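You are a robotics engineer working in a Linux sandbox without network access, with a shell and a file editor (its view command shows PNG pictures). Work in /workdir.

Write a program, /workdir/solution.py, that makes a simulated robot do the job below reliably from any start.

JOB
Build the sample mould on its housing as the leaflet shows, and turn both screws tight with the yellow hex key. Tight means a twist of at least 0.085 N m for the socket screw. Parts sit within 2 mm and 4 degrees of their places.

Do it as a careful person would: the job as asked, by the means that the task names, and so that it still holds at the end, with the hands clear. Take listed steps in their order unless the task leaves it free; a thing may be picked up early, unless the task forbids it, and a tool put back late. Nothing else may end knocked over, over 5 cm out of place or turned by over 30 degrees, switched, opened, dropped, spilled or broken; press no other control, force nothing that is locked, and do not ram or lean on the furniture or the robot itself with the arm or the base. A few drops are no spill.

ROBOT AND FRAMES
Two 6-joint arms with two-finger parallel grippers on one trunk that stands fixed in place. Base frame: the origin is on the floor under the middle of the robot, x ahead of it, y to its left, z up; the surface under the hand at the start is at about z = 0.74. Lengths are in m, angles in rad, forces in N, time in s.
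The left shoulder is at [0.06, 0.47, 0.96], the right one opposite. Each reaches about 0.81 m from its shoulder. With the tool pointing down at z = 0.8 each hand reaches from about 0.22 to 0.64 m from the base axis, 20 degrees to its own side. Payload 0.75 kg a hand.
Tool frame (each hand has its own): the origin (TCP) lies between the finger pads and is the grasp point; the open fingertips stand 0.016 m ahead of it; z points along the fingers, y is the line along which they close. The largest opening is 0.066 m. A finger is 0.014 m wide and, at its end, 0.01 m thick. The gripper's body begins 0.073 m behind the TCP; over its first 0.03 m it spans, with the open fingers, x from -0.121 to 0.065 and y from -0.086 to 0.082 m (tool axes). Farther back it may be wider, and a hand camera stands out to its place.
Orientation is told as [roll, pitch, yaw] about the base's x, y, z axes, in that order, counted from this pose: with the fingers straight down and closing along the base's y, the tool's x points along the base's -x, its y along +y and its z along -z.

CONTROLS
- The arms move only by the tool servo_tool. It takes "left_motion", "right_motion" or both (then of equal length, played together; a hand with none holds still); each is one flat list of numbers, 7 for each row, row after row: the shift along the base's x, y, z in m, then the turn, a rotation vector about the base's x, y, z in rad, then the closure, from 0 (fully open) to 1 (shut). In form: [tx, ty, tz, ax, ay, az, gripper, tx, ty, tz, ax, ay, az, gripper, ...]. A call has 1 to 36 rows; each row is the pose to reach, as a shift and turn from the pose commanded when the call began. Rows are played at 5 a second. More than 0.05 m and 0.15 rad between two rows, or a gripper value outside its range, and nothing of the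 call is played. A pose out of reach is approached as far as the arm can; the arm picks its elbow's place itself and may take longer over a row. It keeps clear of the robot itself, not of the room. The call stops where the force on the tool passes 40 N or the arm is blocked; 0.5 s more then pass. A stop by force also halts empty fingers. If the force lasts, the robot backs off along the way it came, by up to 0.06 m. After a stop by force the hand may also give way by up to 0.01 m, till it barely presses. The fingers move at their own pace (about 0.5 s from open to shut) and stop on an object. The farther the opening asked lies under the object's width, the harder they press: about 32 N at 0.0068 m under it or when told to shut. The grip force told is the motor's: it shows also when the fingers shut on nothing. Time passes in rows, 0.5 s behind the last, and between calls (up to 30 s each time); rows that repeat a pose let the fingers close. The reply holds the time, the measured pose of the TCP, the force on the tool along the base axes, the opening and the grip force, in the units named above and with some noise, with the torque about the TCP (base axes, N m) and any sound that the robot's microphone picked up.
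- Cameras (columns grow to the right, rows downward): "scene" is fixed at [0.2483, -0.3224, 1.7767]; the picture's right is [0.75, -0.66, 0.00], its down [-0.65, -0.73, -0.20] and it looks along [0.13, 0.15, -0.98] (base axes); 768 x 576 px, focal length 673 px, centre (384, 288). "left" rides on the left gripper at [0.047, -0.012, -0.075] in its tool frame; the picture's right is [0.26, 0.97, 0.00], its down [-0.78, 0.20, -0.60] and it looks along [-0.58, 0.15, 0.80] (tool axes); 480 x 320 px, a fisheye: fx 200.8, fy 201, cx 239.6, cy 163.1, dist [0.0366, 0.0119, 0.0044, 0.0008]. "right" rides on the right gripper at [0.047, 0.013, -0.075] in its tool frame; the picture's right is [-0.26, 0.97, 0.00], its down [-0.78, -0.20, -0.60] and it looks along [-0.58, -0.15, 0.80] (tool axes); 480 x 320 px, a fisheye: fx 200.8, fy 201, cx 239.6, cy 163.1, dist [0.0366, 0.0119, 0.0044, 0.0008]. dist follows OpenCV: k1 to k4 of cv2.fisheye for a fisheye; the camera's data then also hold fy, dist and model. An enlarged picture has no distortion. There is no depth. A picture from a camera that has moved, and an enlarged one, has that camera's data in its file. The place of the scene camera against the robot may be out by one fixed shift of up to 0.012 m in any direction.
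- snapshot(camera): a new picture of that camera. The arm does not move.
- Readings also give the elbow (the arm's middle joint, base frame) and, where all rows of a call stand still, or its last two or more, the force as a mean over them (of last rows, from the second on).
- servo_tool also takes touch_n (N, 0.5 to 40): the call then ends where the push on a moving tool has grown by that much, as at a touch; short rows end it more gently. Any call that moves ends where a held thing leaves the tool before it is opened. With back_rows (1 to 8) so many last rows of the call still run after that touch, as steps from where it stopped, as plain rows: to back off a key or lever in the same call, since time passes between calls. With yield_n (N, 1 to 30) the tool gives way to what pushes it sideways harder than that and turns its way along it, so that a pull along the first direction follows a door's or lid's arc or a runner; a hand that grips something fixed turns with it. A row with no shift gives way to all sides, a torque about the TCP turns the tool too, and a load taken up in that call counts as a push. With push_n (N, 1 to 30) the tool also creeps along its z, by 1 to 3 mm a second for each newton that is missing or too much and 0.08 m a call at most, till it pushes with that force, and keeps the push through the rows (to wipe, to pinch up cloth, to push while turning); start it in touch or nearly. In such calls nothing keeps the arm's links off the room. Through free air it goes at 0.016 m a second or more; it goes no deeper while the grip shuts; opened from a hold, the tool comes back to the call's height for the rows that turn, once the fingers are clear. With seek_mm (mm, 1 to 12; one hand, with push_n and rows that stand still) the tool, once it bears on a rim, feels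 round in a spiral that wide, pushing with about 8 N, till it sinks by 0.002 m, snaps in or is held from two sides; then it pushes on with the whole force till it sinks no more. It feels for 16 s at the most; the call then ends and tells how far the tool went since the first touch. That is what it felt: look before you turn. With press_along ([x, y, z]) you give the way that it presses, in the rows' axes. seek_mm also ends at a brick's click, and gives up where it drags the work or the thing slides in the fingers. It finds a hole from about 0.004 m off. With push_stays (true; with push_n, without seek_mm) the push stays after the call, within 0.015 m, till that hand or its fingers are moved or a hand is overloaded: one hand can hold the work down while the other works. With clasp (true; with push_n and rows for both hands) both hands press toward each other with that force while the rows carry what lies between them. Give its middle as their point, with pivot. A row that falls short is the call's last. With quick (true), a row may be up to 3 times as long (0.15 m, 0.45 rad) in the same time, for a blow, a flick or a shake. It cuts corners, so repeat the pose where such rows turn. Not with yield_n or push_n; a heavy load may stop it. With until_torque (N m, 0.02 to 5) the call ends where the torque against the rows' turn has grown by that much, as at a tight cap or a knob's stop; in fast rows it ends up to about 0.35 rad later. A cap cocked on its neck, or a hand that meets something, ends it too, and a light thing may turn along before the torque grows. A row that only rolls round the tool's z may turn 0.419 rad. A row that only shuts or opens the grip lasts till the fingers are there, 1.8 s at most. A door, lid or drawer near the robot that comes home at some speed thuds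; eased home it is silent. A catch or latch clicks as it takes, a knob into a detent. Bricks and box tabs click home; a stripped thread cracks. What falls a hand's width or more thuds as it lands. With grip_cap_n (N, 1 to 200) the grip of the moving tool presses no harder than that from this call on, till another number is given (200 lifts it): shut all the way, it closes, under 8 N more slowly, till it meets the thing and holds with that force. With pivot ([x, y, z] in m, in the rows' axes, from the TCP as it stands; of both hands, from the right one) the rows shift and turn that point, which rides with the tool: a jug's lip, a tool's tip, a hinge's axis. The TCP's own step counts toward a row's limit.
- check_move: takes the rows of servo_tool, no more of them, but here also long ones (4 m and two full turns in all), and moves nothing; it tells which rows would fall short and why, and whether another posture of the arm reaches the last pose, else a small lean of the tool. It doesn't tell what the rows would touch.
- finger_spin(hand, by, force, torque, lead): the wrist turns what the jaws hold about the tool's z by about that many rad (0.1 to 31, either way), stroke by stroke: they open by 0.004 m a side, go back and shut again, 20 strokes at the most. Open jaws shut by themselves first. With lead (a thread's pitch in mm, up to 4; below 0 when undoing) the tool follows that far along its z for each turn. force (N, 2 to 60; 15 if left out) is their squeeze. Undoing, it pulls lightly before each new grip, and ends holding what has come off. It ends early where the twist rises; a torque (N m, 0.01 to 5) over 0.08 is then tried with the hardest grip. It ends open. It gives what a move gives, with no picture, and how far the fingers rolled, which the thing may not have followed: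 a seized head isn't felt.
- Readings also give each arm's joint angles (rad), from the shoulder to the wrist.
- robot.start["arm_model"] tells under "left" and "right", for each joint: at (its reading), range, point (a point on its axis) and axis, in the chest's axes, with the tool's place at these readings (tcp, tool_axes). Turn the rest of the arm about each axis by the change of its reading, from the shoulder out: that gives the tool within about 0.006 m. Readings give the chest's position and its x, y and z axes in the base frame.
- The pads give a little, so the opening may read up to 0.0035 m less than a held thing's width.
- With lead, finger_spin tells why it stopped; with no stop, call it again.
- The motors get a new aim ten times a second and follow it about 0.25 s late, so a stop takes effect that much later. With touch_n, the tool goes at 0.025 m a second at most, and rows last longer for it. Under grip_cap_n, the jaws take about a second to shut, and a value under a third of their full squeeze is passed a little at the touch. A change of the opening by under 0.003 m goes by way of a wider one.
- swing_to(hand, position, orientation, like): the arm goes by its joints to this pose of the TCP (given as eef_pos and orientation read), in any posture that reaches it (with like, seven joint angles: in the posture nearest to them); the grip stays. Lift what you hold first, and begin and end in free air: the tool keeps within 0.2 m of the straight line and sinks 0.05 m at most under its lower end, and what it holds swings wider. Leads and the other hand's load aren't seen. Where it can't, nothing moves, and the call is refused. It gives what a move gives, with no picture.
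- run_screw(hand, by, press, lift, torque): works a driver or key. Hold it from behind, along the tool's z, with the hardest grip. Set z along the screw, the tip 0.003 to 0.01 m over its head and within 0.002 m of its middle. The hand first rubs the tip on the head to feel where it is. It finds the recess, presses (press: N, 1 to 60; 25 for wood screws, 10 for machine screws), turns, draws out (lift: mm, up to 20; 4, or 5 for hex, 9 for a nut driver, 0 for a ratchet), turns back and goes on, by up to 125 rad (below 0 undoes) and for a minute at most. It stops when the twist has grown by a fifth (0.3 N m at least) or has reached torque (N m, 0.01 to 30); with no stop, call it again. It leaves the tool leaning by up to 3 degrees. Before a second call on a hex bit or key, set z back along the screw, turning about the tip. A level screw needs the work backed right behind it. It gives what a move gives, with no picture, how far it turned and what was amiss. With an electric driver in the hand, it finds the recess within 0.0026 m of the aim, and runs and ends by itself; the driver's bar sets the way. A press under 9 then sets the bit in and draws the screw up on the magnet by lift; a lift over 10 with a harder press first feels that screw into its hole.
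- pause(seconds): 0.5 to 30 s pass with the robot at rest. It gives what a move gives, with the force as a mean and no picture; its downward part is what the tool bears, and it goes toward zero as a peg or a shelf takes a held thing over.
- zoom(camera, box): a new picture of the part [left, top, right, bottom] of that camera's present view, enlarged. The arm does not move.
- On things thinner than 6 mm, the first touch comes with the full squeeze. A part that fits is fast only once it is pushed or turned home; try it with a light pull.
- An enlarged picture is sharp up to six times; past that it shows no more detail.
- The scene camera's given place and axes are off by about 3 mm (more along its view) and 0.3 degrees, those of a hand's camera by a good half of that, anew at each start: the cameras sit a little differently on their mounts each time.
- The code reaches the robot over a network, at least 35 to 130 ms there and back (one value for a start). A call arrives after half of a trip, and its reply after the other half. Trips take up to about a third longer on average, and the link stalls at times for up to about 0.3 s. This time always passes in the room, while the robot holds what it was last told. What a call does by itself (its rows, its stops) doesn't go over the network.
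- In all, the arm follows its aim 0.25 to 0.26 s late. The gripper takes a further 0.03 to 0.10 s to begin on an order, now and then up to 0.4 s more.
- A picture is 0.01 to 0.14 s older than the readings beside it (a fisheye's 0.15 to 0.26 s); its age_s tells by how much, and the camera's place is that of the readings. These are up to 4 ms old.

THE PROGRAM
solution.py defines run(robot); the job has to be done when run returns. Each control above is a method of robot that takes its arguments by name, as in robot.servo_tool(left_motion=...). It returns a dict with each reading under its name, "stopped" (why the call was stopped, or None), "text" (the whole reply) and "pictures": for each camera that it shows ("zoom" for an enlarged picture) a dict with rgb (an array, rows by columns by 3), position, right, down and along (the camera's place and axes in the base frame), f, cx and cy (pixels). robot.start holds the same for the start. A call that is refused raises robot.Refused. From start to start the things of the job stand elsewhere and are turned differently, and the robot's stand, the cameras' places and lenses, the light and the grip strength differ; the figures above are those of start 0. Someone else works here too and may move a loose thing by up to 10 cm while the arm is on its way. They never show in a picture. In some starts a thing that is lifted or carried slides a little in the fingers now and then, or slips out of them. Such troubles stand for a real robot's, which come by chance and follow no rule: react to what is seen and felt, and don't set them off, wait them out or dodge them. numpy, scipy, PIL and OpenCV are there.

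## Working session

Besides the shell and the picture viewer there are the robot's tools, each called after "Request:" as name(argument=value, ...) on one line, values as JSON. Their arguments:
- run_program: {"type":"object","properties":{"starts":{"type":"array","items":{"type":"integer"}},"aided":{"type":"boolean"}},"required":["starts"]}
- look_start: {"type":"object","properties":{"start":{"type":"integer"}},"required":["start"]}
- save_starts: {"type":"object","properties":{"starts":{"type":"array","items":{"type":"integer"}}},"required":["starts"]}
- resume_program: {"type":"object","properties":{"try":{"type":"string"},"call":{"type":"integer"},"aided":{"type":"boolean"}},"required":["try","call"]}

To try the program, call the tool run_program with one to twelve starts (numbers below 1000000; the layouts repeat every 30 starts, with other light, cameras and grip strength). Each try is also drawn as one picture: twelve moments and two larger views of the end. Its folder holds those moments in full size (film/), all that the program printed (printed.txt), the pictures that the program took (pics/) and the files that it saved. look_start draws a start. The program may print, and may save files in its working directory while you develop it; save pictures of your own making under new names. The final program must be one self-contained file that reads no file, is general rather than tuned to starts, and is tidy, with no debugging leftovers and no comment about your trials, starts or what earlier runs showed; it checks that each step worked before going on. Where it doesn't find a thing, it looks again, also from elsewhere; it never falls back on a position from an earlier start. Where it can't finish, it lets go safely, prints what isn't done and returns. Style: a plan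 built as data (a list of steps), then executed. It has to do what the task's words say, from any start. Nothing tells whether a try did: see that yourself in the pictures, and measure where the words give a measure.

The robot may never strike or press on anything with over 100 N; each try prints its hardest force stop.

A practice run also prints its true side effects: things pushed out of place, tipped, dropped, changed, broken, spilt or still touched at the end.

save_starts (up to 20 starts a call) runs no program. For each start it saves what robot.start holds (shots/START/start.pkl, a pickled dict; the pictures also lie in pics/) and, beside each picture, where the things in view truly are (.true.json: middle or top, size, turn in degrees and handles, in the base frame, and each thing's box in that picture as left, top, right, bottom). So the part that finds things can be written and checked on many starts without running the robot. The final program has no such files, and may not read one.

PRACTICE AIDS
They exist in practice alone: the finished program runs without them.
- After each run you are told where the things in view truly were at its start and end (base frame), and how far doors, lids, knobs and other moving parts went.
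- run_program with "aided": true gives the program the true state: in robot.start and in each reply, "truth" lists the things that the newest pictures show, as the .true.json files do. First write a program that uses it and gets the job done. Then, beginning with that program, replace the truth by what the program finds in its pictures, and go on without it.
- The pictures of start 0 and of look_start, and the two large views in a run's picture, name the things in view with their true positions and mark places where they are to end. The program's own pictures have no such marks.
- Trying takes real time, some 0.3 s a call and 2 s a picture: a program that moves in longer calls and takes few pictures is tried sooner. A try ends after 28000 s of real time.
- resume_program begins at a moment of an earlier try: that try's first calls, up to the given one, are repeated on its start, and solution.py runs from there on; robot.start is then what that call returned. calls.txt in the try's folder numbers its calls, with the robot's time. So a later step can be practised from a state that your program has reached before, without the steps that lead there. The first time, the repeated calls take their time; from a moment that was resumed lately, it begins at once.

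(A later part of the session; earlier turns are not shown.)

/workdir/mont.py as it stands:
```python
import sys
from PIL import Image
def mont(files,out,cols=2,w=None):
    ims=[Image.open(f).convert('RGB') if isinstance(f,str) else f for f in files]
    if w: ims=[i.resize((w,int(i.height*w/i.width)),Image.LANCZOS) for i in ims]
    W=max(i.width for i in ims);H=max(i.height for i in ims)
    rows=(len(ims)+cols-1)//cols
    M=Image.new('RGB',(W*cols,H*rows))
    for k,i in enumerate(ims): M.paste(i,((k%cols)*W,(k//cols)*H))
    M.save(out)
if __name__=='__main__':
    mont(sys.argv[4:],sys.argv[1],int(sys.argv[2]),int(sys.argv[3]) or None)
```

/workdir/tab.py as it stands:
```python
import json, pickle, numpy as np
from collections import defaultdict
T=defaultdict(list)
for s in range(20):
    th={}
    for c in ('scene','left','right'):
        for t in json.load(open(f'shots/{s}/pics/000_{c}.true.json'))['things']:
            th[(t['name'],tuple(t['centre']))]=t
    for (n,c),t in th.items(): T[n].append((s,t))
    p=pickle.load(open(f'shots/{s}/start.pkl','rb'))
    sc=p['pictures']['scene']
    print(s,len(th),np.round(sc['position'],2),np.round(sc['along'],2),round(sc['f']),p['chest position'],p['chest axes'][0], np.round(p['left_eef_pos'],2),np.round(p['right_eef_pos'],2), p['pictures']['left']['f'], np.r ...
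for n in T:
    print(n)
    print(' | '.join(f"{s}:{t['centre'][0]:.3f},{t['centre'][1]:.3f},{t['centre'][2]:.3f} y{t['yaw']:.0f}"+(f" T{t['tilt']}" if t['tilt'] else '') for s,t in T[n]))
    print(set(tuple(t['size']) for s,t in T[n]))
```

```bash
cd /workdir && cat src/c_fit.py src/d_models.py src/x_exp.py dev.py
```

```text
# ---------------------------------------------------------------- pictures and edge fitting

DIRECTIONS = 8


def camera_pose(picture):
    axes = np.array([picture['right'], picture['down'], picture['along']], float).T
    u, _, vt = np.linalg.svd(axes)
    return pose(picture['position'], u @ vt)


class View:
    """An undistorted picture, the node of its camera and the things that may block it."""

    def __init__(self, picture, node, screens=()):
        self.rgb = np.asarray(picture['rgb'])[..., :3].astype(np.float32)
        self.f = float(picture['f'])
        self.centre = np.array([picture['cx'], picture['cy']], float) - 0.5
        self.size = np.array(self.rgb.shape[1::-1])
        self.node, self.screens = node, list(screens)
        self.smooth = cv2.GaussianBlur(self.rgb, (0, 0), 0.8)
        self.maps = {}

    def project(self, points):
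        local = carry(inv(self.node.world), points)
        depth = np.maximum(local[..., 2:], 1e-4)
        return self.centre + self.f * local[..., :2] / depth, local[..., 2]

    def inside(self, pixels, border=3):
        return np.all((pixels > border) & (pixels < self.size - 1 - border), -1)

    def on_plane(self, pixels, height):
        T = self.node.world
        flat_rays = (np.asarray(pixels, float) - self.centre) / self.f
        rays = np.concatenate([flat_rays, np.ones_like(flat_rays[..., :1])], -1) @ T[:3, :3].T
        return T[:3, 3] + rays * ((height - T[2, 3]) / rays[..., 2:])

    def colours(self, pixels):
        pixels = np.asarray(pixels, np.float32)
        grid = pixels.reshape(len(pixels), -1, 2)
        found = cv2.remap(self.smooth, grid[..., 0], grid[..., 1], cv2.INTER_LINEAR, borderMode=cv2.BORDER_REPLICATE)
        return found.reshape(pixels.shape[:-1] + (3,))

    def edge_maps(self, blur):
        """For each direction, how much of an edge lies across it near each pixel."""
        if 0 not in self.maps:
            self.maps[0] = oriented_edges(self.smooth)
        if blur not in self.maps:
            width = 2 * int(blur / 2 + 0.5) + 1
            self.maps[blur] = np.array([
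                cv2.GaussianBlur(cv2.dilate(m, np.ones((width, width), np.uint8)), (0, 0), blur * 0.6)
                for m in self.maps[0]])
        return self.maps[blur]

    def clear(self, points, things):
        """Which points no thing and no screen hides."""
        eye = self.node.world[:3, 3]
        seen = np.ones(len(points), bool)
        rays = points - eye
        lengths = np.linalg.norm(rays, axis=1)
        for node, grown in [(t, -0.12 * MM) for t in things] + [(s, 1.2 * MM) for s in self.screens]:
            back = inv(node.world)
            for solid in node.shape.solids:
                middle = carry(node.world, solid.middle) - eye
                along = np.clip(rays @ middle / lengths, 0, lengths)
                near = seen & (np.linalg.norm(middle - rays * (along / lengths)[:, None], axis=1)
                               < solid.radius + 2 * MM)
                if near.any():
                    seen[near] = ~solid.hides(carry(back, eye), carry(back, points[near]), grown)
        return seen


def oriented_edges(image, level=3.0):
    gx = cv2.Sobel(image, cv2.CV_32F, 1, 0, scale=1 / 8)
    gy = cv2.Sobel(image, cv2.CV_32F, 0, 1, scale=1 / 8)
    xx, yy, xy = (cv2.GaussianBlur(m.mean(2), (0, 0), 0.7) for m in (gx * gx, gy * gy, gx * gy))
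    strength = np.sqrt(np.hypot(xx - yy, 2 * xy))
    weight = strength ** 2 / (strength ** 2 + level ** 2)
    angle = np.arctan2(2 * xy, xx - yy)
    return np.array([weight * np.maximum(np.cos(angle - 2 * np.pi * k / DIRECTIONS), 0) ** 2
                     for k in range(DIRECTIONS)], np.float32)


class Trace:
    """The edge points of one thing in one view, and how they move with the free nodes."""

    def __init__(self, view, thing, others, free, spacing):
        camera, T = view.node.world, thing.world
        eye = carry(inv(T), camera[:3, 3])
        step = spacing * max(norm(eye) - 0.03, 0.05) / view.f
        points, directions, numbers = thing.shape.edge_points(eye, step)
        points, directions = carry(T, points), directions @ T[:3, :3].T
        pixels, depth = view.project(points)
        along = view.project(points + 1e-4 * directions)[0] - pixels
        speed = np.linalg.norm(along, axis=1)
        keep = view.inside(pixels) & (depth > 0.02) & (speed * depth > 0.2e-4 * view.f)
        keep[keep] = view.clear(points[keep], others)
        self.view, self.thing = view, thing
        self.pixels, self.numbers, points = pixels[keep], numbers[keep], points[keep]
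        self.along = along[keep] / speed[keep, None]
        self.normals = self.along[:, ::-1] * [-1, 1]
        slope = (self.pixels - view.centre) / view.f
        lens = (camera[:3, :2].T[None] - slope[..., None] * camera[:3, 2]) * (view.f / depth[keep])[:, None, None]
        self.motion = np.zeros((len(points), 2, 6 * len(free)))
        for k, node in enumerate(free):
            sign = (node in thing.lineage()) - (node in view.node.lineage())
            if sign:
                W = node.world
                arms = np.cross((points - W[:3, 3])[:, None], lens)
                self.motion[..., 6 * k:6 * k + 6] = sign * np.concatenate([lens @ W[:3, :3], arms @ W[:3, :3]], -1)
        self.rows = np.einsum('ni,nij->nj', self.normals, self.motion)

    def search(self, reach):
        """The strongest few edges along each point's normal: their offsets and how sure each is."""
        steps = np.arange(-reach - 1.5, reach + 1.6, 0.5)
        line = self.pixels[:, None] + steps[None, :, None] * self.normals[:, None]
        profile = sum(self.view.colours(line + s * self.along[:, None]) for s in (-1.5, 0, 1.5)) / 3
        slope = np.sqrt(((profile[:, 2:] - profile[:, :-2]) ** 2).mean(-1))
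        left, middle, right = slope[:, :-2], slope[:, 1:-1], slope[:, 2:]
        peaks = np.where((middle > left) & (middle >= right), middle, 0)
        best = np.argsort(-peaks, 1)[:, :4]
        a, b, c, height = (np.take_along_axis(m, best, 1) for m in (left, middle, right, peaks))
        self.offsets = steps[2:-2][best] + 0.25 * (c - a) / np.maximum(2 * b - a - c, 1e-3) * (height > 0)
        self.sureness = height ** 2 / (height ** 2 + 2.5 ** 2) * np.sqrt(height / np.maximum(height[:, :1], 1e-6))


class Fit:
    """Moves the free nodes until the things' edges lie on the edges in the views."""

    def __init__(self, views, things, free, blockers=()):
        self.views, self.things, self.free = list(views), list(things), list(free)
        self.blockers = list(dict.fromkeys(self.things + list(blockers)))
        self.start = [node.T.copy() for node in self.free]
        self.prior = block_diag(*[node.spread for node in self.free])
        self.covariance = self.prior
        self.support, self.seen = {}, {}

    def traces(self, spacing):
        found = [Trace(view, thing, self.blockers, self.free, spacing) for view in self.views for thing in self.things]
        return [trace for trace in found if len(trace.pixels) > 2]

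    def offset(self):
        steps = [inv(T) @ node.T for T, node in zip(self.start, self.free)]
        return np.concatenate([np.r_[S[:3, 3], rotvec(S)] for S in steps])

    def move(self, step):
        for k, node in enumerate(self.free):
            node.T = node.T @ pose(step[6 * k:6 * k + 3], rot(step[6 * k + 3:6 * k + 6]))

    def undo(self):
        for T, node in zip(self.start, self.free):
            node.T = T.copy()

    def rough(self, tries=1500):
        """A random search over the prior, narrowing round the best guesses."""
        random = np.random.default_rng(0)
        root = np.linalg.cholesky(self.prior)
        traces = self.traces(10)
        if not traces:
            return self
        size = len(root)
        guesses = random.standard_normal((tries, size))
        guesses[0] = 0
        sweep = np.median(np.concatenate([np.linalg.norm(t.rows @ root, axis=1) for t in traces]))
        blurs = [b for b in (8, 8, 5, 5, 3, 3, 2, 2) if b <= max(2, sweep)]
        count = sum(len(t.pixels) for t in traces)
        for blur in blurs:
            score = -0.004 * (guesses ** 2).sum(1)
            for t in traces:
                maps = t.view.edge_maps(blur)
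                kind = np.round(np.arctan2(t.normals[:, 1], t.normals[:, 0]) / np.pi * DIRECTIONS).astype(int)
                moves = (t.motion @ root).reshape(-1, size).astype(np.float32)
                at = t.pixels + (guesses.astype(np.float32) @ moves.T).reshape(len(guesses), -1, 2)
                at = np.clip(np.rint(at).astype(int), 0, t.view.size - 1)
                score = score + maps[kind % DIRECTIONS, at[..., 1], at[..., 0]].sum(1) / count
            best = guesses[np.argsort(-score)[:tries // 30]]
            parents = best[(random.random(tries) ** 2 * len(best)).astype(int)]
            mix = best[random.integers(len(best), size=tries)] - best[random.integers(len(best), size=tries)]
            guesses = parents + mix * random.random((tries, 1)) * 0.7 + random.standard_normal((tries, size)) * min(
                0.3, 0.25 * blur / sweep)
            guesses[:len(best)] = best
        self.move(root @ guesses[0])
        return self

    def fine(self, reaches=(8, 4, 3)):
        """Least squares on the edges found near each point, each weighed by how well it agrees."""
        information = np.linalg.inv(self.prior)
        for reach in reaches:
            traces = self.traces(5)
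            self.support, self.seen = dict.fromkeys(self.things, 0.0), dict.fromkeys(self.things, 0)
            if not traces:
                break
            for t in traces:
                t.search(reach)
            rows = np.vstack([t.rows for t in traces])
            offsets = np.vstack([t.offsets for t in traces])
            sureness = np.vstack([t.sureness for t in traces])
            share = np.concatenate([1 / np.sqrt(np.bincount(t.numbers)[t.numbers]) for t in traces])
            pull, step = information @ self.offset(), np.zeros(len(information))
            for width in np.geomspace(reach / 2, max(0.8, reach / 6), 7):
                misses = offsets - (rows @ step)[:, None]
                likely = sureness * np.exp(-0.5 * (misses / width) ** 2)
                weights = likely / (likely.sum(1, keepdims=True) + 0.15)
                scaled = weights * share[:, None] / max(0.6, 0.5 * width) ** 2
                normal = rows.T @ (rows * scaled.sum(1)[:, None]) + information
                step = np.linalg.solve(normal, rows.T @ (scaled * offsets).sum(1) - pull)
            self.covariance = np.linalg.inv(normal)
            self.move(step)
            hits = (sureness * np.exp(-0.5 * (misses / 1.2) ** 2)).max(1)
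            for t, part in zip(traces, np.split(hits, np.cumsum([len(t.pixels) for t in traces]))):
                self.support[t.thing] += part.sum()
                self.seen[t.thing] += len(part)
        return self

    def quality(self, things=None):
        """The share of the things' visible edges that the views bear out."""
        things = self.things if things is None else things
        return sum(self.support.get(t, 0) for t in things) / (sum(self.seen.get(t, 0) for t in things) + 5)

    def spread(self, node):
        k = 6 * self.free.index(node)
        return self.covariance[k:k + 6, k:k + 6]


# ---------------------------------------------------------------- the things of the job, in mm

TABLE = 0.74


def plate_shape(half_length, height, holes):
    shape = Shape().block((-half_length, half_length), (-25, 25), (0, height))
    for x, diameter in holes:
        for side in {x, -x}:
            shape.ring(side, 0, height, diameter)
    return shape


def core_plate_shape():
    shape = Shape().block((-70, 70), (-25, 25), (0, 20), filled=False)
    shape.block((-23.5, 23.5), (-16.5, 16.5), (12, 20), filled=False)
    shape.solid(box_corners((-70, 70), (-25, 25), (0, 12)))
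    for side in (-1, 1):
        shape.solid(box_corners((side * 23.5, side * 70), (-25, 25), (0, 20)))
        shape.solid(box_corners((-70, 70), (side * 16.5, side * 25), (0, 20)))
        shape.ring(side * 38, 0, 20, 11).ring(side * 13, 0, 12, 7)
    return shape


def insert_shape():
    shape = Shape().block((-23, 23), (-16, 16), (0, 16))
    for side in (-1, 1):
        shape.rectangle((side * 6, side * 20), (-11, 11), 16).ring(side * 13, 0, 14.5, 7)
    shape.solids = [Solid(box_corners((-23, 23), (-16, 16), (0, 14.4)) * MM)]
    for side in (-1, 1):
        shape.solid(box_corners((-23, 23), (side * 11, side * 16), (0, 16)))
        shape.solid(box_corners((side * 20, side * 23), (-16, 16), (0, 16)))
    return shape


def bush_shape():
    shape = Shape().rod(0, 0, (0, 11.5), 12).block((-27, 27), (-13, 13), (11.5, 19.2)).rod(0, 0, (19.2, 25.7), 18)
    return shape.ring(18, 0, 19.2, 7.4).ring(-18, 0, 19.2, 7.4)


def key_shape():
    shape = Shape().rod(0, 0, (0, 88), 5.3, rims=(True, False))
    for y in (-7, 7):
        for z in (89, 103):
            shape.outline([(-31, y, z), (31, y, z)], closed=False)
    for x in (-35, 35):
        for y in (-6, 6):
            shape.outline([(x, y, 91), (x, y, 101)], closed=False)
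        for z in (90, 102):
            shape.outline([(x, -5, z), (x, 5, z)], closed=False)
    return shape.solid(box_corners((-35, 35), (-7, 7), (89, 103)))


def housing_shape():
    shape = Shape().block((-99.7, 99.7), (-44.6, 44.6), (0, 15.7))
    for side in (-1, 1):
        shape.block((side * 52.3, side * 69.9), (-24.7, 24.7), (15.7, 66))
        shape.rod(side * 38, 0, (15.7, 99.5), 9.8, rims=(True, False))
        shape.rod(side * 38, 0, (99.5, 103.7), 9.8, top=5.5, rims=(False, True))
        for y in (-36, 36):
            shape.ring(side * 91, y, 18, 4).ring(side * 91, y, 17, 8)
    return shape


def pin_rack_shape():
    shape = Shape().block((-70, 70), (-16, 16), (0, 11.9))
    for x in (16, 58):
        shape.rod(x, 0, (11.9, 23), 8.7)
    return shape.ring(-55, 0, 11.9, 11).ring(-18, 0, 11.9, 11)


def screw_rack_shape():
    shape = Shape().block((-85, 85), (-16, 16), (0, 19.9))
    return shape.ring(-45, 0, 19.9, 13).ring(20, 0, 19.9, 7).ring(65, 0, 19.9, 7)


SHAPES = {
    'ejector plate': plate_shape(50, 10, [(38, 11), (13, 11)]),
    'retainer plate': plate_shape(50, 10, [(38, 11), (13, 7)]),
    'core plate': core_plate_shape(),
    'cavity plate': plate_shape(70, 20, [(38, 11), (18, 6.5), (0, 13)]),
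    'insert': insert_shape(),
    'bush': bush_shape(),
    'pin': Shape().rod(0, 0, (0, 5), 10).rod(0, 0, (5, 70.3), 6, rims=(True, False)).ring(0, 0, 71, 4.6),
    'spring': Shape().rod(0, 0, (0, 29), 19.6).ring(0, 0, 29, 11.7).ring(0, 0, 0, 11.7),
    'screw': Shape().rod(0, 0, (0, 14), 5.8, rims=(True, False)).rod(0, 0, (14, 19.7), 10).ring(0, 0, 20, 6.3),
    'key': key_shape(),
    'housing': housing_shape(),
    'pin rack': pin_rack_shape(),
    'screw rack': screw_rack_shape(),
    'key stand': Shape().block((-18, 18), (-18, 18), (0, 45)).ring(0, 0, 45, 7.4),
}

FINGER_SECTIONS = [(15, 5.5, 0, 2.5), (-35, 23, 4, 24), (-52, 28, 5, 27), (-73, 24, 6, 27)]
HAND_BLOCKS = [((-20, 20), (-80, 80), (-105, -73)), ((-38, 30), (-80, 80), (-112, -90)),
               ((-40, 20), (-22, 22), (-140, -100)), ((-121, -62), (-26, 26), (-142, -93)),
               ((-70, -35), (-20, 20), (-138, -110)), ((-33, 33), (-33, 33), (-200, -135))]


def hand_shape(opening, camera_side=None):
    """The gripper at this opening; with the side of its camera, that camera too."""
    shape, half = Shape(), opening / 2 / MM
    for side in (-1, 1):
        shape.solid([(x, side * (half + y), z) for z, wide, inner, outer in FINGER_SECTIONS
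                     for x in (-wide, wide) for y in (inner, outer)])
    for block in HAND_BLOCKS:
        shape.solid(box_corners(*block))
    if camera_side is not None:
        y = 14 * camera_side
        shape.solid(box_corners((40, 65), (y - 12, y + 12), (-95, -71)))
        shape.solid(box_corners((18, 42), (-8, 8), (-92, -80)))
    return shape
import pickle
LOG=[]
def tool(pos,yaw=0,tilt=0,az=0):
    R=rot(np.cross(heading(az),UP)*tilt)@rot(UP*yaw)@TOOL_DOWN
    return pose(pos,R)
class XArm:
    def __init__(s,robot,h):
        s.robot=robot; s.h=h; s.chain=Chain(robot.start['arm_model'][h],np.array(robot.start['chest position'])); s.grip=0; s.take(robot.start); s.cmd=s.T
    def take(s,r):
        s.r=r; s.T=pose(r[s.h+'_eef_pos'],Rotation.from_euler('xyz',r[s.h+'_orientation']).as_matrix()@TOOL_DOWN); s.q=np.array(r[s.h+'_joint angles'])[s.chain.REAL]
    def swing(s,T):
        q=s.chain.ik(T)
        if q is None or s.chain.room(q)<0: print('no ik',T[:3,3],q); return False
        try:
            r=s.robot.swing_to(hand=s.h,position=T[:3,3].tolist(),orientation=Rotation.from_matrix(T[:3,:3]@TOOL_DOWN).as_euler('xyz').tolist(),like=np.insert(q,2,0).tolist())
        except s.robot.Refused as e:
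            print('refused',e); return False
        s.take(r); s.cmd=T
        if r['stopped']: print(r['stopped'])
        return True
    def rows(s,Ts,grip=None,**k):
        if grip is not None: s.grip=grip
        m=[]
        for T in Ts: m+=gap(s.cmd,T).tolist()+[s.grip]
        r=s.robot.servo_tool(**{s.h+'_motion':m},**k); s.take(r); s.cmd=Ts[-1]
        if r['stopped']: print(r['stopped'])
        return r
    def move(s,T,step=0.03,**k):
        g=gap(s.cmd,T); n=int(max(1,np.ceil(norm(g[:3])/step),np.ceil(norm(g[3:])/0.14)))
        return s.rows([between(s.cmd,T,(i+1)/n) for i in range(n)],**k)
    def shot(s,tag,box=None,cam=None):
        cam=cam or s.h
        p=s.robot.snapshot(camera=cam)['pictures'][cam] if box is None else s.robot.zoom(camera=cam,box=[int(b) for b in box])['pictures']['zoom']
        LOG.append(dict(tag=tag,hand=s.h,cam=cam,pic=p,T=s.T,q=s.q,cmd=s.cmd,r=s.r)); return p
def scene_zoom(arm,tag,X,times=6):
    c=arm.robot.start['pictures']['scene']; d=np.array(X)-c['position']; z=d@c['along']
    u=c['cx']+c['f']*(d@c['right'])/z; v=c['cy']+c['f']*(d@c['down'])/z
    w,h=384/times,288/times; u=np.clip(u,w,768-w); v=np.clip(v,h,576-h)
    return arm.shot(tag,[round(u-w),round(v-h),round(u-w)+2*w,round(v-h)+2*h],'scene')
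def dump():
    pickle.dump(LOG,open('log.pkl','wb'))
import pickle, sys, json, time, glob
from PIL import Image
from mont import mont
for _f in sorted(glob.glob('/workdir/src/[a-w]_*.py')): exec(compile(open(_f).read(),_f,'exec'))
np.set_printoptions(precision=4,suppress=True,linewidth=170)
def overlay(view,things,blockers=(),scale=2,crop=None):
    im=cv2.resize(view.rgb.astype(np.uint8),None,fx=scale,fy=scale,interpolation=cv2.INTER_CUBIC)
    for t in things:
        tr=Trace(view,t,list(things)+list(blockers),[],3)
        for p in tr.pixels: cv2.circle(im,tuple(np.round(((p+0.5)*scale-0.5)*16).astype(int).tolist()),12,(255,0,255),-1,cv2.LINE_AA,4)
    return Image.fromarray(im)
def mmdeg(g): return np.round(np.r_[g[:3]/MM,g[3:]/DEG],2)
```

View /workdir/start0/pics/000_scene.png

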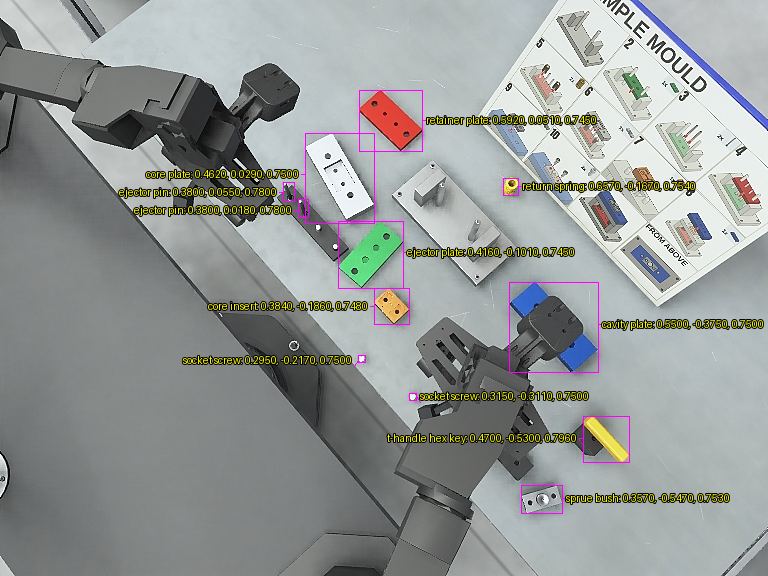

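```bash
cd /workdir && cat g6.py g5.py lg.py mont.py e5.py; python3 tab.py | head -60; ls runs/005_start0 runs/005_start0/pics | head -60
```

```text
exec(open('dev.py').read())
p0=pickle.load(open('shots/0/start.pkl','rb'))
def skew(v): return np.array([[0,-v[2],v[1]],[v[2],0,-v[0]],[-v[1],v[0],0]])
def feats(ch,q,kinds):
    T,P,A=ch.frames(q); J=ch.jacobian(q); R=T[:3,:3]; cols=[]; names=[]
    if 'off' in kinds: cols+=list(J.T*DEG); names+=[f'o{j}' for j in range(6)]
    if 'tool' in kinds:
        for k in range(3): cols.append(np.r_[R[:,k]*MM,0,0,0]); names.append(f't{k}')
    if 'trot' in kinds:
        for k in range(2): cols.append(np.r_[0,0,0,R[:,k]*DEG]); names.append(f'tr{k}')
    if 'base' in kinds:
        for k in range(3): cols.append(np.r_[np.eye(3)[k]*MM,0,0,0]); names.append(f'b{k}')
    if 'grav' in kinds:
        ms=[(1,(P[1]+P[2])/2,.8),(2,(P[2]+P[3])/2,.9),(5,carry(T,[-.015,0,-.12]),.8)]
        for j in range(1,6):
            tau=sum(A[j]@np.cross(p-P[j],[0,0,-9.81*m]) for last,p,m in ms if last>=j)
            cols.append(J[:,j]*tau*DEG); names.append(f'g{j}')
    if 'lin' in kinds:
        for j in range(6): cols.append(J[:,j]*(q[j]-[.5,.4,1.5,0,1.1,0][j])*DEG); names.append(f'l{j}')
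    if 'sin' in kinds:
        for j in range(6): cols+=[J[:,j]*np.sin(q[j])*DEG,J[:,j]*np.cos(q[j])*DEG]; names+=[f's{j}',f'c{j}']
    return np.array(cols).T,names
if __name__=='__main__':
  for s in (0,30,60):
    D=pickle.load(open(f'err{s}.pkl','rb'))
    for h in ('right','left'):
        ch=Chain(p0['arm_model'][h],np.array([0,0,.96])); E=[d for d in D if d['hand']==h and d['Q']>.5]
        Te=[pose(d['r'][h+'_eef_pos'],Rotation.from_euler('xyz',d['r'][h+'_orientation']).as_matrix()@TOOL_DOWN) for d in E]
        A=np.vstack([np.c_[np.eye(3),T[:3,:3]] for T in Te]); b=np.concatenate([d['read'][:3,3]-T[:3,3] for d,T in zip(E,Te)]); x=np.linalg.lstsq(A,b,rcond=None)[0]
        print(s,h,'camera-vs-eef',np.round(x*1000,2),np.round((A@x-b).std()*1000,2))
        for kinds in (['off','tool'],['off','tool','base'],['off','tool','base','trot'],['off','tool','base','grav'],['off','tool','base','lin'],['off','tool','base','trot','grav','lin']):
            W=np.r_[np.ones(3)/.5e-3,np.ones(3)/(.1*DEG)]
            Fs=[feats(ch,ch.ik(T),kinds) for T in Te]; A=np.vstack([f[0]*W[:,None] for f in Fs]); b=np.concatenate([gap(T,d['true'])*W for d,T in zip(E,Te)])
            x=np.linalg.solve(A.T@A+np.eye(A.shape[1])*.03,A.T@b); r=((A@x-b).reshape(-1,6)/W)
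            if h=='right' or len(kinds) in (3,6): print('   ',mmdeg(r.std(0)),' '.join(f'{n}={v:.1f}' for n,v in zip(Fs[0][1],x)))
exec(open('dev.py').read())
cv2.setNumThreads(1)
M,_=pickle.load(open('map0.pkl','rb'))
nm=dict(green='ejector plate',red='retainer plate',core='core plate',insert='insert',blue='cavity plate',housing='housing',pinbar='pin rack',bar='screw rack',stand='key stand',bush='bush',spring='spring')
M['bar']=shifted(M['bar'],[0,.0112,0])
things=[Node(M[k],shape=SHAPES[nm[k]]) for k in M]+[Node(flat([.38,y,.744],0),shape=SHAPES['pin']) for y in (.055,.018)]+[Node(flat([.4704,-.531,.744],-90*DEG),shape=SHAPES['key'])]
for s in sys.argv[1:]:
    L=pickle.load(open(f'runs/006_start{s}/log.pkl','rb')); out=[]
    mount={}
    for h in ('left','right'):
        ms=[inv(l['T'])@camera_pose(l['pic']) for l in L if l['hand']==h]; g=np.array([gap(ms[0],m) for m in ms]); mount[h]=nudged(ms[0],g.mean(0)); print(h,mount[h][:3,3],mmdeg(g.std(0)))
    for l in L:
        h=l['hand']; hand=Node(camera_pose(l['pic'])@inv(mount[h]),spread_of(7,2.5),shape=hand_shape(.066)); read=hand.T.copy()
        v=View(l['pic'],Node(mount[h],parent=hand),[hand]); Fit([v],things,[hand]).rough(2500); F=Fit([v],things,[hand]).fine((10,6,4,3))
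        out.append(dict(tag=l['tag'],hand=h,read=read,true=hand.T,cov=F.spread(hand),Q=F.quality(),q=l['q'],cmd=l['cmd'],r=l['r']))
    pickle.dump(out,open(f'err{s}.pkl','wb'))
import pickle,sys,numpy as np
from PIL import Image
from mont import mont
L=pickle.load(open(sys.argv[1]+'/log.pkl','rb'))
if len(sys.argv)==2: print([(i,l['tag']) for i,l in enumerate(L)])
else:
    mont([Image.fromarray(L[int(i)]['pic']['rgb']) for i in sys.argv[4:]],'v/a.png',int(sys.argv[2]),int(sys.argv[3]) or None)
import sys
from PIL import Image
def mont(files,out,cols=2,w=None):
    ims=[Image.open(f).convert('RGB') if isinstance(f,str) else f for f in files]
    if w: ims=[i.resize((w,int(i.height*w/i.width)),Image.LANCZOS) for i in ims]
    W=max(i.width for i in ims);H=max(i.height for i in ims)
    rows=(len(ims)+cols-1)//cols
    M=Image.new('RGB',(W*cols,H*rows))
    for k,i in enumerate(ims): M.paste(i,((k%cols)*W,(k//cols)*H))
    M.save(out)
if __name__=='__main__':
    mont(sys.argv[4:],sys.argv[1],int(sys.argv[2]),int(sys.argv[3]) or None)
def run(robot):
    A={'left':XArm(robot,'left'),'right':XArm(robot,'right')}
    park={'left':tool([0.15,0.72,1.05],1.2),'right':tool([0.15,-0.72,1.05],-1.2)}
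    A['left'].swing(park['left']); S=[]
    for h,sg in (('right',-1),('left',1)):
        R=A[h]
        R.swing(tool([0.42,sg*0.66,0.87],sg*.4))
        for g in (0,.3,.6,.85):
            R.rows([R.cmd]*5,g); R.shot('fingers',[140,50,340,200])
        R.rows([R.cmd]*3,0)
        for pos,yaw,tilt,az in [([.35,.45,.92],0,0,0),([.5,.3,.92],-1,0.3,-.3),([.52,.1,.92],-1.57,.6,-1.57),([.3,.2,1.0],.5,0,0),([.55,.12,1.0],-.6,.6,-.6),([.33,-.08,.92],-1.1,.7,-1.1)][:6 if h=='right' else 3]:
            T=tool([pos[0],sg*pos[1],pos[2]],sg*yaw,tilt,sg*az); q0=R.chain.ik(T)
            if q0 is None: print('skip',pos); continue
            R.swing(T)
            for k,d in enumerate([(1,1,1,1,1,1),(-1,-1,-1,-1,-1,-1),(1,-1,1,-1,1,-1),(-1,1,-1,1,-1,1)]):
                d=np.array(d); T1=R.chain.fk(q0-d*.025)
                R.move(T1); R.move(T)
                S.append((h,q0,d,0,R.T,R.q,R.r['time'],R.r[h+'_wrist_force'],R.r[h+'_torque']))
                for j in range(2 if k==0 else 1):
                    R.rows([T]*(1+6*j)); S.append((h,q0,d,1+j,R.T,R.q,R.r['time'],R.r[h+'_wrist_force'],R.r[h+'_torque']))
        R.swing(park[h])
    dump(); pickle.dump(S,open('steps.pkl','wb'))
0 13 [ 0.25 -0.32  1.78] [ 0.13  0.15 -0.98] 673 [-0.0, -0.0002, 0.9601] [1.0, 0.0, 0.0] [0.29 0.   1.04] [ 0.35 -0.35  1.03] 200.8 [0.06 0.47 0.  ]
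1 13 [0.05 0.05 1.83] [ 0.35 -0.05 -0.94] 700 [-0.0001, -0.0003, 0.96] [1.0, -0.0002, 0.0] [0.4 0.2 1. ] [ 0.34 -0.1   1.03] 200.8 [0.06 0.47 0.  ]
2 14 [ 0.19 -0.12  1.82] [ 0.2   0.24 -0.95] 657 [0.0001, 0.0001, 0.9599] [1.0, 0.0, 0.0] [0.44 0.35 1.04] [ 0.35 -0.07  1.  ] 200.8 [0.06 0.47 0.  ]
3 13 [ 0.03 -0.78  1.44] [ 0.41  0.59 -0.69] 692 [0.0001, 0.0001, 0.9598] [1.0, -0.0002, 0.0] [0.29 0.05 1.07] [ 0.32 -0.27  1.08] 200.8 [0.06 0.47 0.  ]
4 13 [0.16 0.1  1.78] [ 0.21 -0.12 -0.97] 554 [-0.0, -0.0001, 0.96] [1.0, -0.0002, 0.0] [0.35 0.24 1.09] [ 0.33 -0.12  1.  ] 200.8 [0.06 0.47 0.  ]
5 13 [ 0.2  -0.04  1.86] [ 0.08  0.03 -1.  ] 597 [-0.0, 0.0001, 0.96] [1.0, -0.0002, 0.0] [0.38 0.18 1.  ] [ 0.33 -0.12  1.  ] 200.8 [0.06 0.47 0.  ]
6 13 [ 0.26 -0.23  1.89] [ 0.2   0.1  -0.98] 691 [0.0, -0.0001, 0.96] [1.0, -0.0002, 0.0] [0.33 0.13 1.04] [ 0.32 -0.14  1.  ] 200.8 [0.06 0.47 0.  ]
7 13 [ 0.08 -0.6   2.13] [ 0.18  0.25 -0.95] 791 [-0.0, -0.0, 0.96] [1.0, 0.0, 0.0] [0.35 0.02 0.99] [ 0.38 -0.33  1.1 ] 200.8 [0.06 0.47 0.  ]
8 13 [-0.06 -0.05  2.15] [ 0.3  -0.06 -0.95] 791 [0.0, -0.0001, 0.96] [1.0, -0.0002, 0.0] [0.35 0.07 0.99] [ 0.33 -0.26  1.11] 200.8 [0.06 0.47 0.  ]
9 14 [ 0.03 -0.32  1.78] [ 0.25  0.28 -0.93] 709 [-0.0002, 0.0, 0.96] [1.0, 0.0, 0.0] [0.35 0.03 0.99] [ 0.39 -0.39  1.03] 200.8 [0.06 0.47 0.  ]
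10 13 [ 0.07 -0.34  1.78] [ 0.31  0.24 -0.92] 695 [-0.0001, 0.0, 0.96] [1.0, -0.0002, 0.0] [0.35 0.07 1.  ] [ 0.35 -0.23  1.07] 200.8 [0.06 0.47 0.  ]
11 13 [0.1  0.02 1.83] [ 0.32 -0.1  -0.94] 661 [-0.0001, -0.0, 0.9601] [1.0, -0.0002, 0.0] [0.36 0.22 1.06] [ 0.38 -0.17  1.  ] 200.8 [0.06 0.47 0.  ]
12 13 [ 0.15 -0.23  1.77] [ 0.23  0.21 -0.95] 693 [-0.0001, -0.0, 0.9602] [1.0, 0.0, 0.0] [0.37 0.2  1.02] [ 0.33 -0.11  1.  ] 200.8 [0.06 0.47 0.  ]
13 12 [-0.11  0.03  2.06] [ 0.39 -0.09 -0.92] 791 [-0.0001, -0.0, 0.9598] [1.0, 0.0, 0.0] [0.32 0.14 1.05] [ 0.32 -0.15  1.05] 200.8 [0.06 0.47 0.  ]
14 12 [0.31 0.93 1.72] [ 0.09 -0.73 -0.67] 791 [-0.0001, -0.0001, 0.9599] [1.0, 0.0, 0.0] [0.33 0.14 1.05] [ 0.34 -0.09  1.  ] 200.8 [0.06 0.47 0.  ]
15 14 [ 0.19 -0.84  1.5 ] [ 0.21  0.73 -0.64] 718 [-0.0, 0.0002, 0.9599] [1.0, -0.0002, 0.0] [0.26 0.12 1.07] [ 0.38 -0.17  1.  ] 200.8 [0.06 0.47 0.  ]
16 13 [ 0.17 -0.12  1.85] [ 0.18  0.02 -0.98] 642 [0.0, -0.0, 0.9601] [1.0, 0.0, 0.0] [0.35 0.05 0.99] [ 0.35 -0.29  1.06] 200.8 [0.06 0.47 0.  ]
17 13 [ 0.08 -0.3   2.16] [ 0.26  0.16 -0.95] 791 [0.0, -0.0002, 0.9599] [1.0, -0.0002, 0.0] [0.34 0.11 1.02] [ 0.35 -0.23  1.06] 200.8 [0.06 0.47 0.  ]
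18 11 [ 0.12 -0.17  1.83] [ 0.18  0.08 -0.98] 524 [0.0, -0.0001, 0.9601] [1.0, 0.0, 0.0] [0.34 0.1  1.  ] [ 0.33 -0.14  1.06] 200.8 [0.06 0.47 0.  ]
19 13 [ 0.14 -0.28  1.82] [ 0.22  0.13 -0.97] 685 [0.0001, -0.0002, 0.9601] [1.0, -0.0002, 0.0] [0.28 0.06 1.06] [ 0.44 -0.34  1.04] 200.8 [0.06 0.47 0.  ]
ejector plate
0:0.416,-0.101,0.745 y-173 | 1:0.346,0.322,0.745 y-133 | 2:0.380,0.257,0.745 y-25 | 3:0.391,0.129,0.745 y139 | 4:0.367,0.298,0.745 y-120 | 5:0.330,0.327,0.745 y-22 | 6:0.573,0.119,0.745 y-17 | 7:0.381,0.148,0.745 y171 | 8:0.438,-0.043,0.745 y-29 | 9:0.260,0.152,0.745 y140 | 10:0.548,-0.024,0.745 y152 | 11:0.435,0.275,0.745 y180 | 12:0.320,-0.055,0.745 y-91 | 13:0.336,0.226,0.745 y-95 | 14:0.412,0.234,0.745 y-87 | 15:0.331,0.138,0.745 y-138 | 16:0.273,-0.018,0.745 y-103 | 17:0.422,0.110,0.745 y165 | 18:0.381,0.258,0.745 y128 | 19:0.450,-0.041,0.745 y36
{(0.1, 0.05, 0.01)}
retainer plate
0:0.592,0.051,0.745 y-87 | 1:0.429,0.164,0.745 y-141 | 2:0.386,0.403,0.745 y-129 | 3:0.605,0.188,0.745 y-52 | 4:0.520,0.287,0.745 y33 | 5:0.316,0.207,0.745 y-132 | 6:0.463,0.258,0.745 y-24 | 7:0.538,0.056,0.745 y8 | 8:0.366,0.097,0.745 y63 | 9:0.385,0.149,0.745 y-178 | 10:0.358,0.088,0.745 y-125 | 11:0.673,0.263,0.745 y-90 | 12:0.463,0.381,0.745 y-167 | 13:0.468,0.239,0.745 y65 | 14:0.497,-0.033,0.745 y37 | 15:0.320,0.306,0.745 y39 | 16:0.421,-0.040,0.745 y-163 | 17:0.541,0.117,0.745 y100 | 18:0.462,0.107,0.745 y68 | 19:0.323,0.106,0.745 y49
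{(0.1, 0.05, 0.01)}
core plate
0:0.462,0.029,0.750 y-102 | 1:0.595,0.175,0.750 y119 | 2:0.559,0.147,0.750 y75 | 3:0.564,0.032,0.750 y70 | 4:0.434,0.153,0.750 y171 | 5:0.526,0.165,0.750 y-7 | 6:0.657,0.297,0.750 y176 | 7:0.459,-0.060,0.750 y175 | 8:0.542,0.052,0.750 y89 | 9:0.509,-0.009,0.750 y18 | 10:0.653,0.117,0.750 y-174 | 11:0.599,0.148,0.750 y-172 | 12:0.550,0.138,0.750 y135 | 13:0.568,0.067,0.750 y43 | 14:0.595,0.219,0.750 y49 | 15:0.477,0.119,0.750 y-177 | 16:0.535,0.067,0.750 y-25 | 17:0.449,-0.113,0.750 y-86 | 18:0.594,0.224,0.750 y29 | 19:0.507,0.101,0.750 y-130
{(0.14, 0.05, 0.02)}
core insert
0:0.384,-0.186,0.748 y-89 | 1:0.382,-0.122,0.748 y-49 | 2:0.563,-0.239,0.748 y163 | 3:0.329,-0.195,0.748 y43 | 4:0.399,-0.049,0.748 y119 | 5:0.261,-0.110,0.748 y145 | 6:0.521,-0.325,0.748 y-14 | 7:0.526,-0.421,0.748 y-114 | 8:0.558,-0.238,0.748 y-118 | 9:0.550,-0.222,0.748 y-148 | 10:0.481,-0.443,0.748 y-104 | 11:0.352,-0.102,0.748 y-45 | 12:0.590,-0.162,0.748 y-8 | 13:0.266,-0.136,0.748 y144 | 14:0.409,-0.243,0.748 y1 | 15:0.602,-0.268,0.748 y30 | 16:0.387,-0.160,0.748 y105 | 17:0.544,-0.497,0.748 y130 | 18:0.497,0.002,0.748 y-14 | 19:0.394,-0.357,0.748 y133
{(0.046, 0.032, 0.016)}
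cavity plate
0:0.550,-0.375,0.750 y-91 | 1:0.419,-0.335,0.750 y124 | 2:0.463,-0.124,0.750 y103 | 3:0.477,-0.447,0.750 y-103 | 4:0.508,-0.304,0.750 y-64 | 5:0.374,-0.160,0.750 y-87 | 6:0.394,-0.578,0.750 y7 | 7:0.519,-0.548,0.750 y149 | 8:0.295,-0.311,0.750 y-3 | 9:0.518,-0.413,0.750 y50 | 10:0.352,-0.452,0.750 y115 | 11:0.416,-0.211,0.750 y-155 | 12:0.470,-0.293,0.750 y-123 | 13:0.361,-0.202,0.750 y-68 | 14:0.594,-0.293,0.750 y154 | 15:0.555,-0.421,0.750 y-38 | 16:0.610,-0.461,0.750 y179 | 17:0.648,-0.344,0.750 y44 | 18:0.530,-0.363,0.750 y96 | 19:0.347,-0.261,0.750 y174
{(0.14, 0.05, 0.02)}
sprue bush
0:0.357,-0.547,0.753 y-26 | 1:0.470,0.063,0.753 y-29 | 2:0.259,0.015,0.753 y-158 | 3:0.268,-0.494,0.753 y-156 | 4:0.326,-0.212,0.752 y-168 T54 | 5:0.603,-0.187,0.753 y-168 | 6:0.390,-0.140,0.753 y97 | 7:0.272,-0.633,0.753 y-67 T90 | 8:0.392,-0.407,0.753 y10 | 9:0.311,-0.279,0.753 y-14 | 10:0.298,-0.222,0.753 y-5 | 11:0.566,-0.396,0.753 y79 | 12:0.378,-0.176,0.753 y-163 | 13:0.618,-0.237,0.753 y-63 | 14:0.473,-0.127,0.753 y-66 | 15:0.443,-0.129,0.754 y-50 T24 | 16:0.303,-0.333,0.753 y120 | 17:0.318,-0.423,0.753 y-132 | 18:0.352,-0.527,0.754 y-64 T26 | 19:0.592,-0.537,0.753 y124
{(0.054, 0.026, 0.026)}
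ejector pin
0:0.380,0.055,0.780 y-90 | 0:0.380,0.018,0.780 y-90 | 1:0.330,0.105,0.780 y-90 | 1:0.330,0.068,0.780 y-90 | 2:0.280,0.305,0.780 y-90 | 2:0.280,0.268,0.780 y-90 | 3:0.330,0.005,0.780 y-90 | 3:0.330,-0.032,0.780 y-90 | 4:0.330,0.155,0.780 y-90 | 4:0.330,0.118,0.780 y-90 | 5:0.330,0.105,0.780 y-90 | 5:0.330,0.068,0.780 y-90 | 6:0.380,0.105,0.780 y-90 | 6:0.380,0.068,0.780 y-90 | 7:0.330,-0.045,0.780 y-90 | 7:0.330,-0.082,0.780 y-90 | 8:0.280,0.005,0.780 y-90 | 8:0.280,-0.032,0.780 y-90 | 9:0.280,0.005,0.780 y-90 | 9:0.280,-0.032,0.780 y-90 | 10:0.280,0.005,0.780 y-90 | 10:0.280,-0.032,0.780 y-90 | 11:0.380,0.105,0.780 y-90 | 11:0.380,0.068,0.780 y-90 | 12:0.330,0.155,0.780 y-90 | 12:0.330,0.118,0.780 y-90 | 13:0.330,0.055,0.780 y-90 | 13:0.330,0.018,0.780 y-90 | 14:0.430,0.105,0.780 y-90 | 14:0.430,0.068,0.780 y-90 | 15:0.330,0.055,0.780 y-90 | 15:0.330,0.018,0.780 y-90 | 16:0.330,0.005,0.780 y-90 | 16:0.330,-0.032,0.780 y-90 | 17:0.380,0.005,0.780 y-90 | 17:0.380,-0.032,0.780 y-90 | 18:0.330,0.055,0.780 y-90 | 18:0.330,0.018,0.780 y-90 | 19:0.330,0.005,0.780 y-90 | 19:0.330,-0.032,0.780 y-90
{(0.01, 0.01, 0.071)}
return spring
0:0.657,-0.167,0.754 y146 | 0:0.405,-0.381,0.754 y110 | 1:0.286,0.036,0.754 y99 | 1:0.395,0.072,0.754 y45 | 2:0.384,0.115,0.754 y9 | 2:0.558,0.257,0.754 y-166 | 3:0.430,0.231,0.754 y92 | 3:0.372,-0.271,0.754 y146 | 4:0.271,-0.143,0.754 y76 | 4:0.346,-0.133,0.754 y-167 | 5:0.493,-0.216,0.754 y160 | 5:0.255,-0.177,0.754 y146 | 6:0.410,0.091,0.754 y-8 | 6:0.517,0.209,0.754 y-143 | 7:0.435,-0.402,0.754 y164 | 7:0.289,-0.194,0.754 y110 | 8:0.406,0.231,0.754 y150 | 8:0.367,-0.042,0.750 y102 T90 | 9:0.331,0.183,0.754 y50 | 9:0.396,-0.304,0.754 y-164 | 10:0.566,0.049,0.754 y-105 | 10:0.333,0.174,0.754 y-155 | 11:0.478,-0.124,0.754 y94 | 11:0.429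,-0.082,0.754 y142 | 12:0.312,-0.134,0.750 y-6 T90 | 12:0.444,0.172,0.754 y5 | 13:0.334,0.217,0.764 y-135 | 13:0.599,-0.159,0.754 y-139 | 14:0.581,0.041,0.754 y13 | 14:0.346,0.207,0.754 y100 | 15:0.588,0.104,0.754 y179 | 15:0.320,0.274,0.764 y-69 | 16:0.401,-0.389,0.754 y8 | 16:0.397,-0.097,0.750 y-161 T90 | 17:0.567,-0.013,0.754 y-51 | 17:0.372,0.218,0.754 y101 | 18:0.346,0.145,0.754 y113 | 18:0.240,-0.335,0.754 y-42 | 19:0.296,-0.031,0.754 y6 | 19:0.412,0.213,0.754 y133
{(0.02, 0.02, 0.029)}
socket screw
0:0.295,-0.217,0.750 y-8 | 0:0.315,-0.311,0.750 y170 | 1:0.497,-0.236,0.750 y-119 | 1:0.260,-0.254,0.750 y-127 | 2:0.210,0.112,0.750 y47 | 2:0.399,-0.223,0.750 y110 | 3:0.280,-0.163,0.750 y79 | 3:0.392,-0.306,0.750 y-14 | 4:0.412,-0.321,0.750 y95 | 4:0.366,-0.177,0.750 y-109 | 5:0.316,-0.109,0.750 y-154 | 5:0.459,-0.324,0.750 y80 | 6:0.609,-0.220,0.750 y97 | 6:0.504,-0.347,0.750 y-53 | 7:0.379,-0.431,0.750 y111 | 7:0.513,-0.651,0.750 y-168 | 8:0.528,-0.535,0.750 y-107 | 8:0.561,-0.503,0.750 y-175 | 9:0.228,-0.401,0.750 y-76 | 9:0.316,-0.443,0.750 y-17 | 10:0.547,-0.477,0.750 y-11 | 10:0.474,-0.339,0.750 y99 | 11:0.609,-0.397,0.750 y73 | 11:0.441,-0.526,0.750 y50 | 12:0.292,-0.388,0.750 y17 | 12:0.242,-0.212,0.750 y-154 | 13:0.271,-0.446,0.750 y-26 | 13:0.380,-0.301,0.750 y152 | 14:0.671,-0.490,0.750 y74 | 14:0.364,-0.507,0.750 y144 | 15:0.509,-0.296,0.750 y-136 | 15:0.442,-0.274,0.750 y-106 | 16:0.519,-0.318,0.750 y-108 | 16:0.356,-0.320,0.750 y6 | 17:0.391,-0.462,0.750 y-22 | 17:0.493,-0.366,0.750 y-17 | 18:0.238,-0.193,0.750 y98 | 19:0.373,-0.596,0.750 y-107
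{(0.01, 0.01, 0.02)}
t-handle hex key
0:0.470,-0.530,0.796 y-90 | 1:0.420,-0.480,0.796 y-90 | 2:0.370,-0.280,0.796 y-90 | 3:0.420,-0.580,0.796 y-90 | 4:0.420,-0.430,0.796 y-90 | 5:0.420,-0.480,0.796 y-90 | 6:0.470,-0.480,0.796 y-90 | 7:0.420,-0.630,0.796 y-90 | 8:0.370,-0.580,0.796 y-90 | 9:0.370,-0.580,0.796 y-90 | 10:0.370,-0.580,0.796 y-90 | 11:0.470,-0.480,0.796 y-90 | 12:0.420,-0.430,0.796 y-90 | 15:0.420,-0.530,0.796 y-90 | 16:0.420,-0.580,0.796 y-90 | 17:0.470,-0.580,0.796 y-90 | 19:0.420,-0.580,0.796 y-90
{(0.072, 0.016, 0.104)}
leaflet
2:0.743,0.230,0.873 y-88 | 9:0.720,-0.093,0.873 y-94 | 15:0.755,-0.112,0.873 y-89 | 19:0.771,-0.145,0.873 y-80
{(0.42, 0.193, 0.265)}
runs/005_start0:
calls.txt
film
film.png
pics
printed.txt
solution.py

runs/005_start0/pics:
000_left.json
000_left.png
000_right.json
000_right.png
000_scene.json
000_scene.png
007_zoom.json
007_zoom.png
008_zoom.json
008_zoom.png
014_zoom.json
014_zoom.png
015_zoom.json
015_zoom.png
021_zoom.json
021_zoom.png
022_zoom.json
022_zoom.png
028_zoom.json
028_zoom.png
029_zoom.json
029_zoom.png
035_zoom.json
035_zoom.png
036_zoom.json
036_zoom.png
042_zoom.json
042_zoom.png
043_zoom.json
043_zoom.png
049_zoom.json
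049_zoom.png
```

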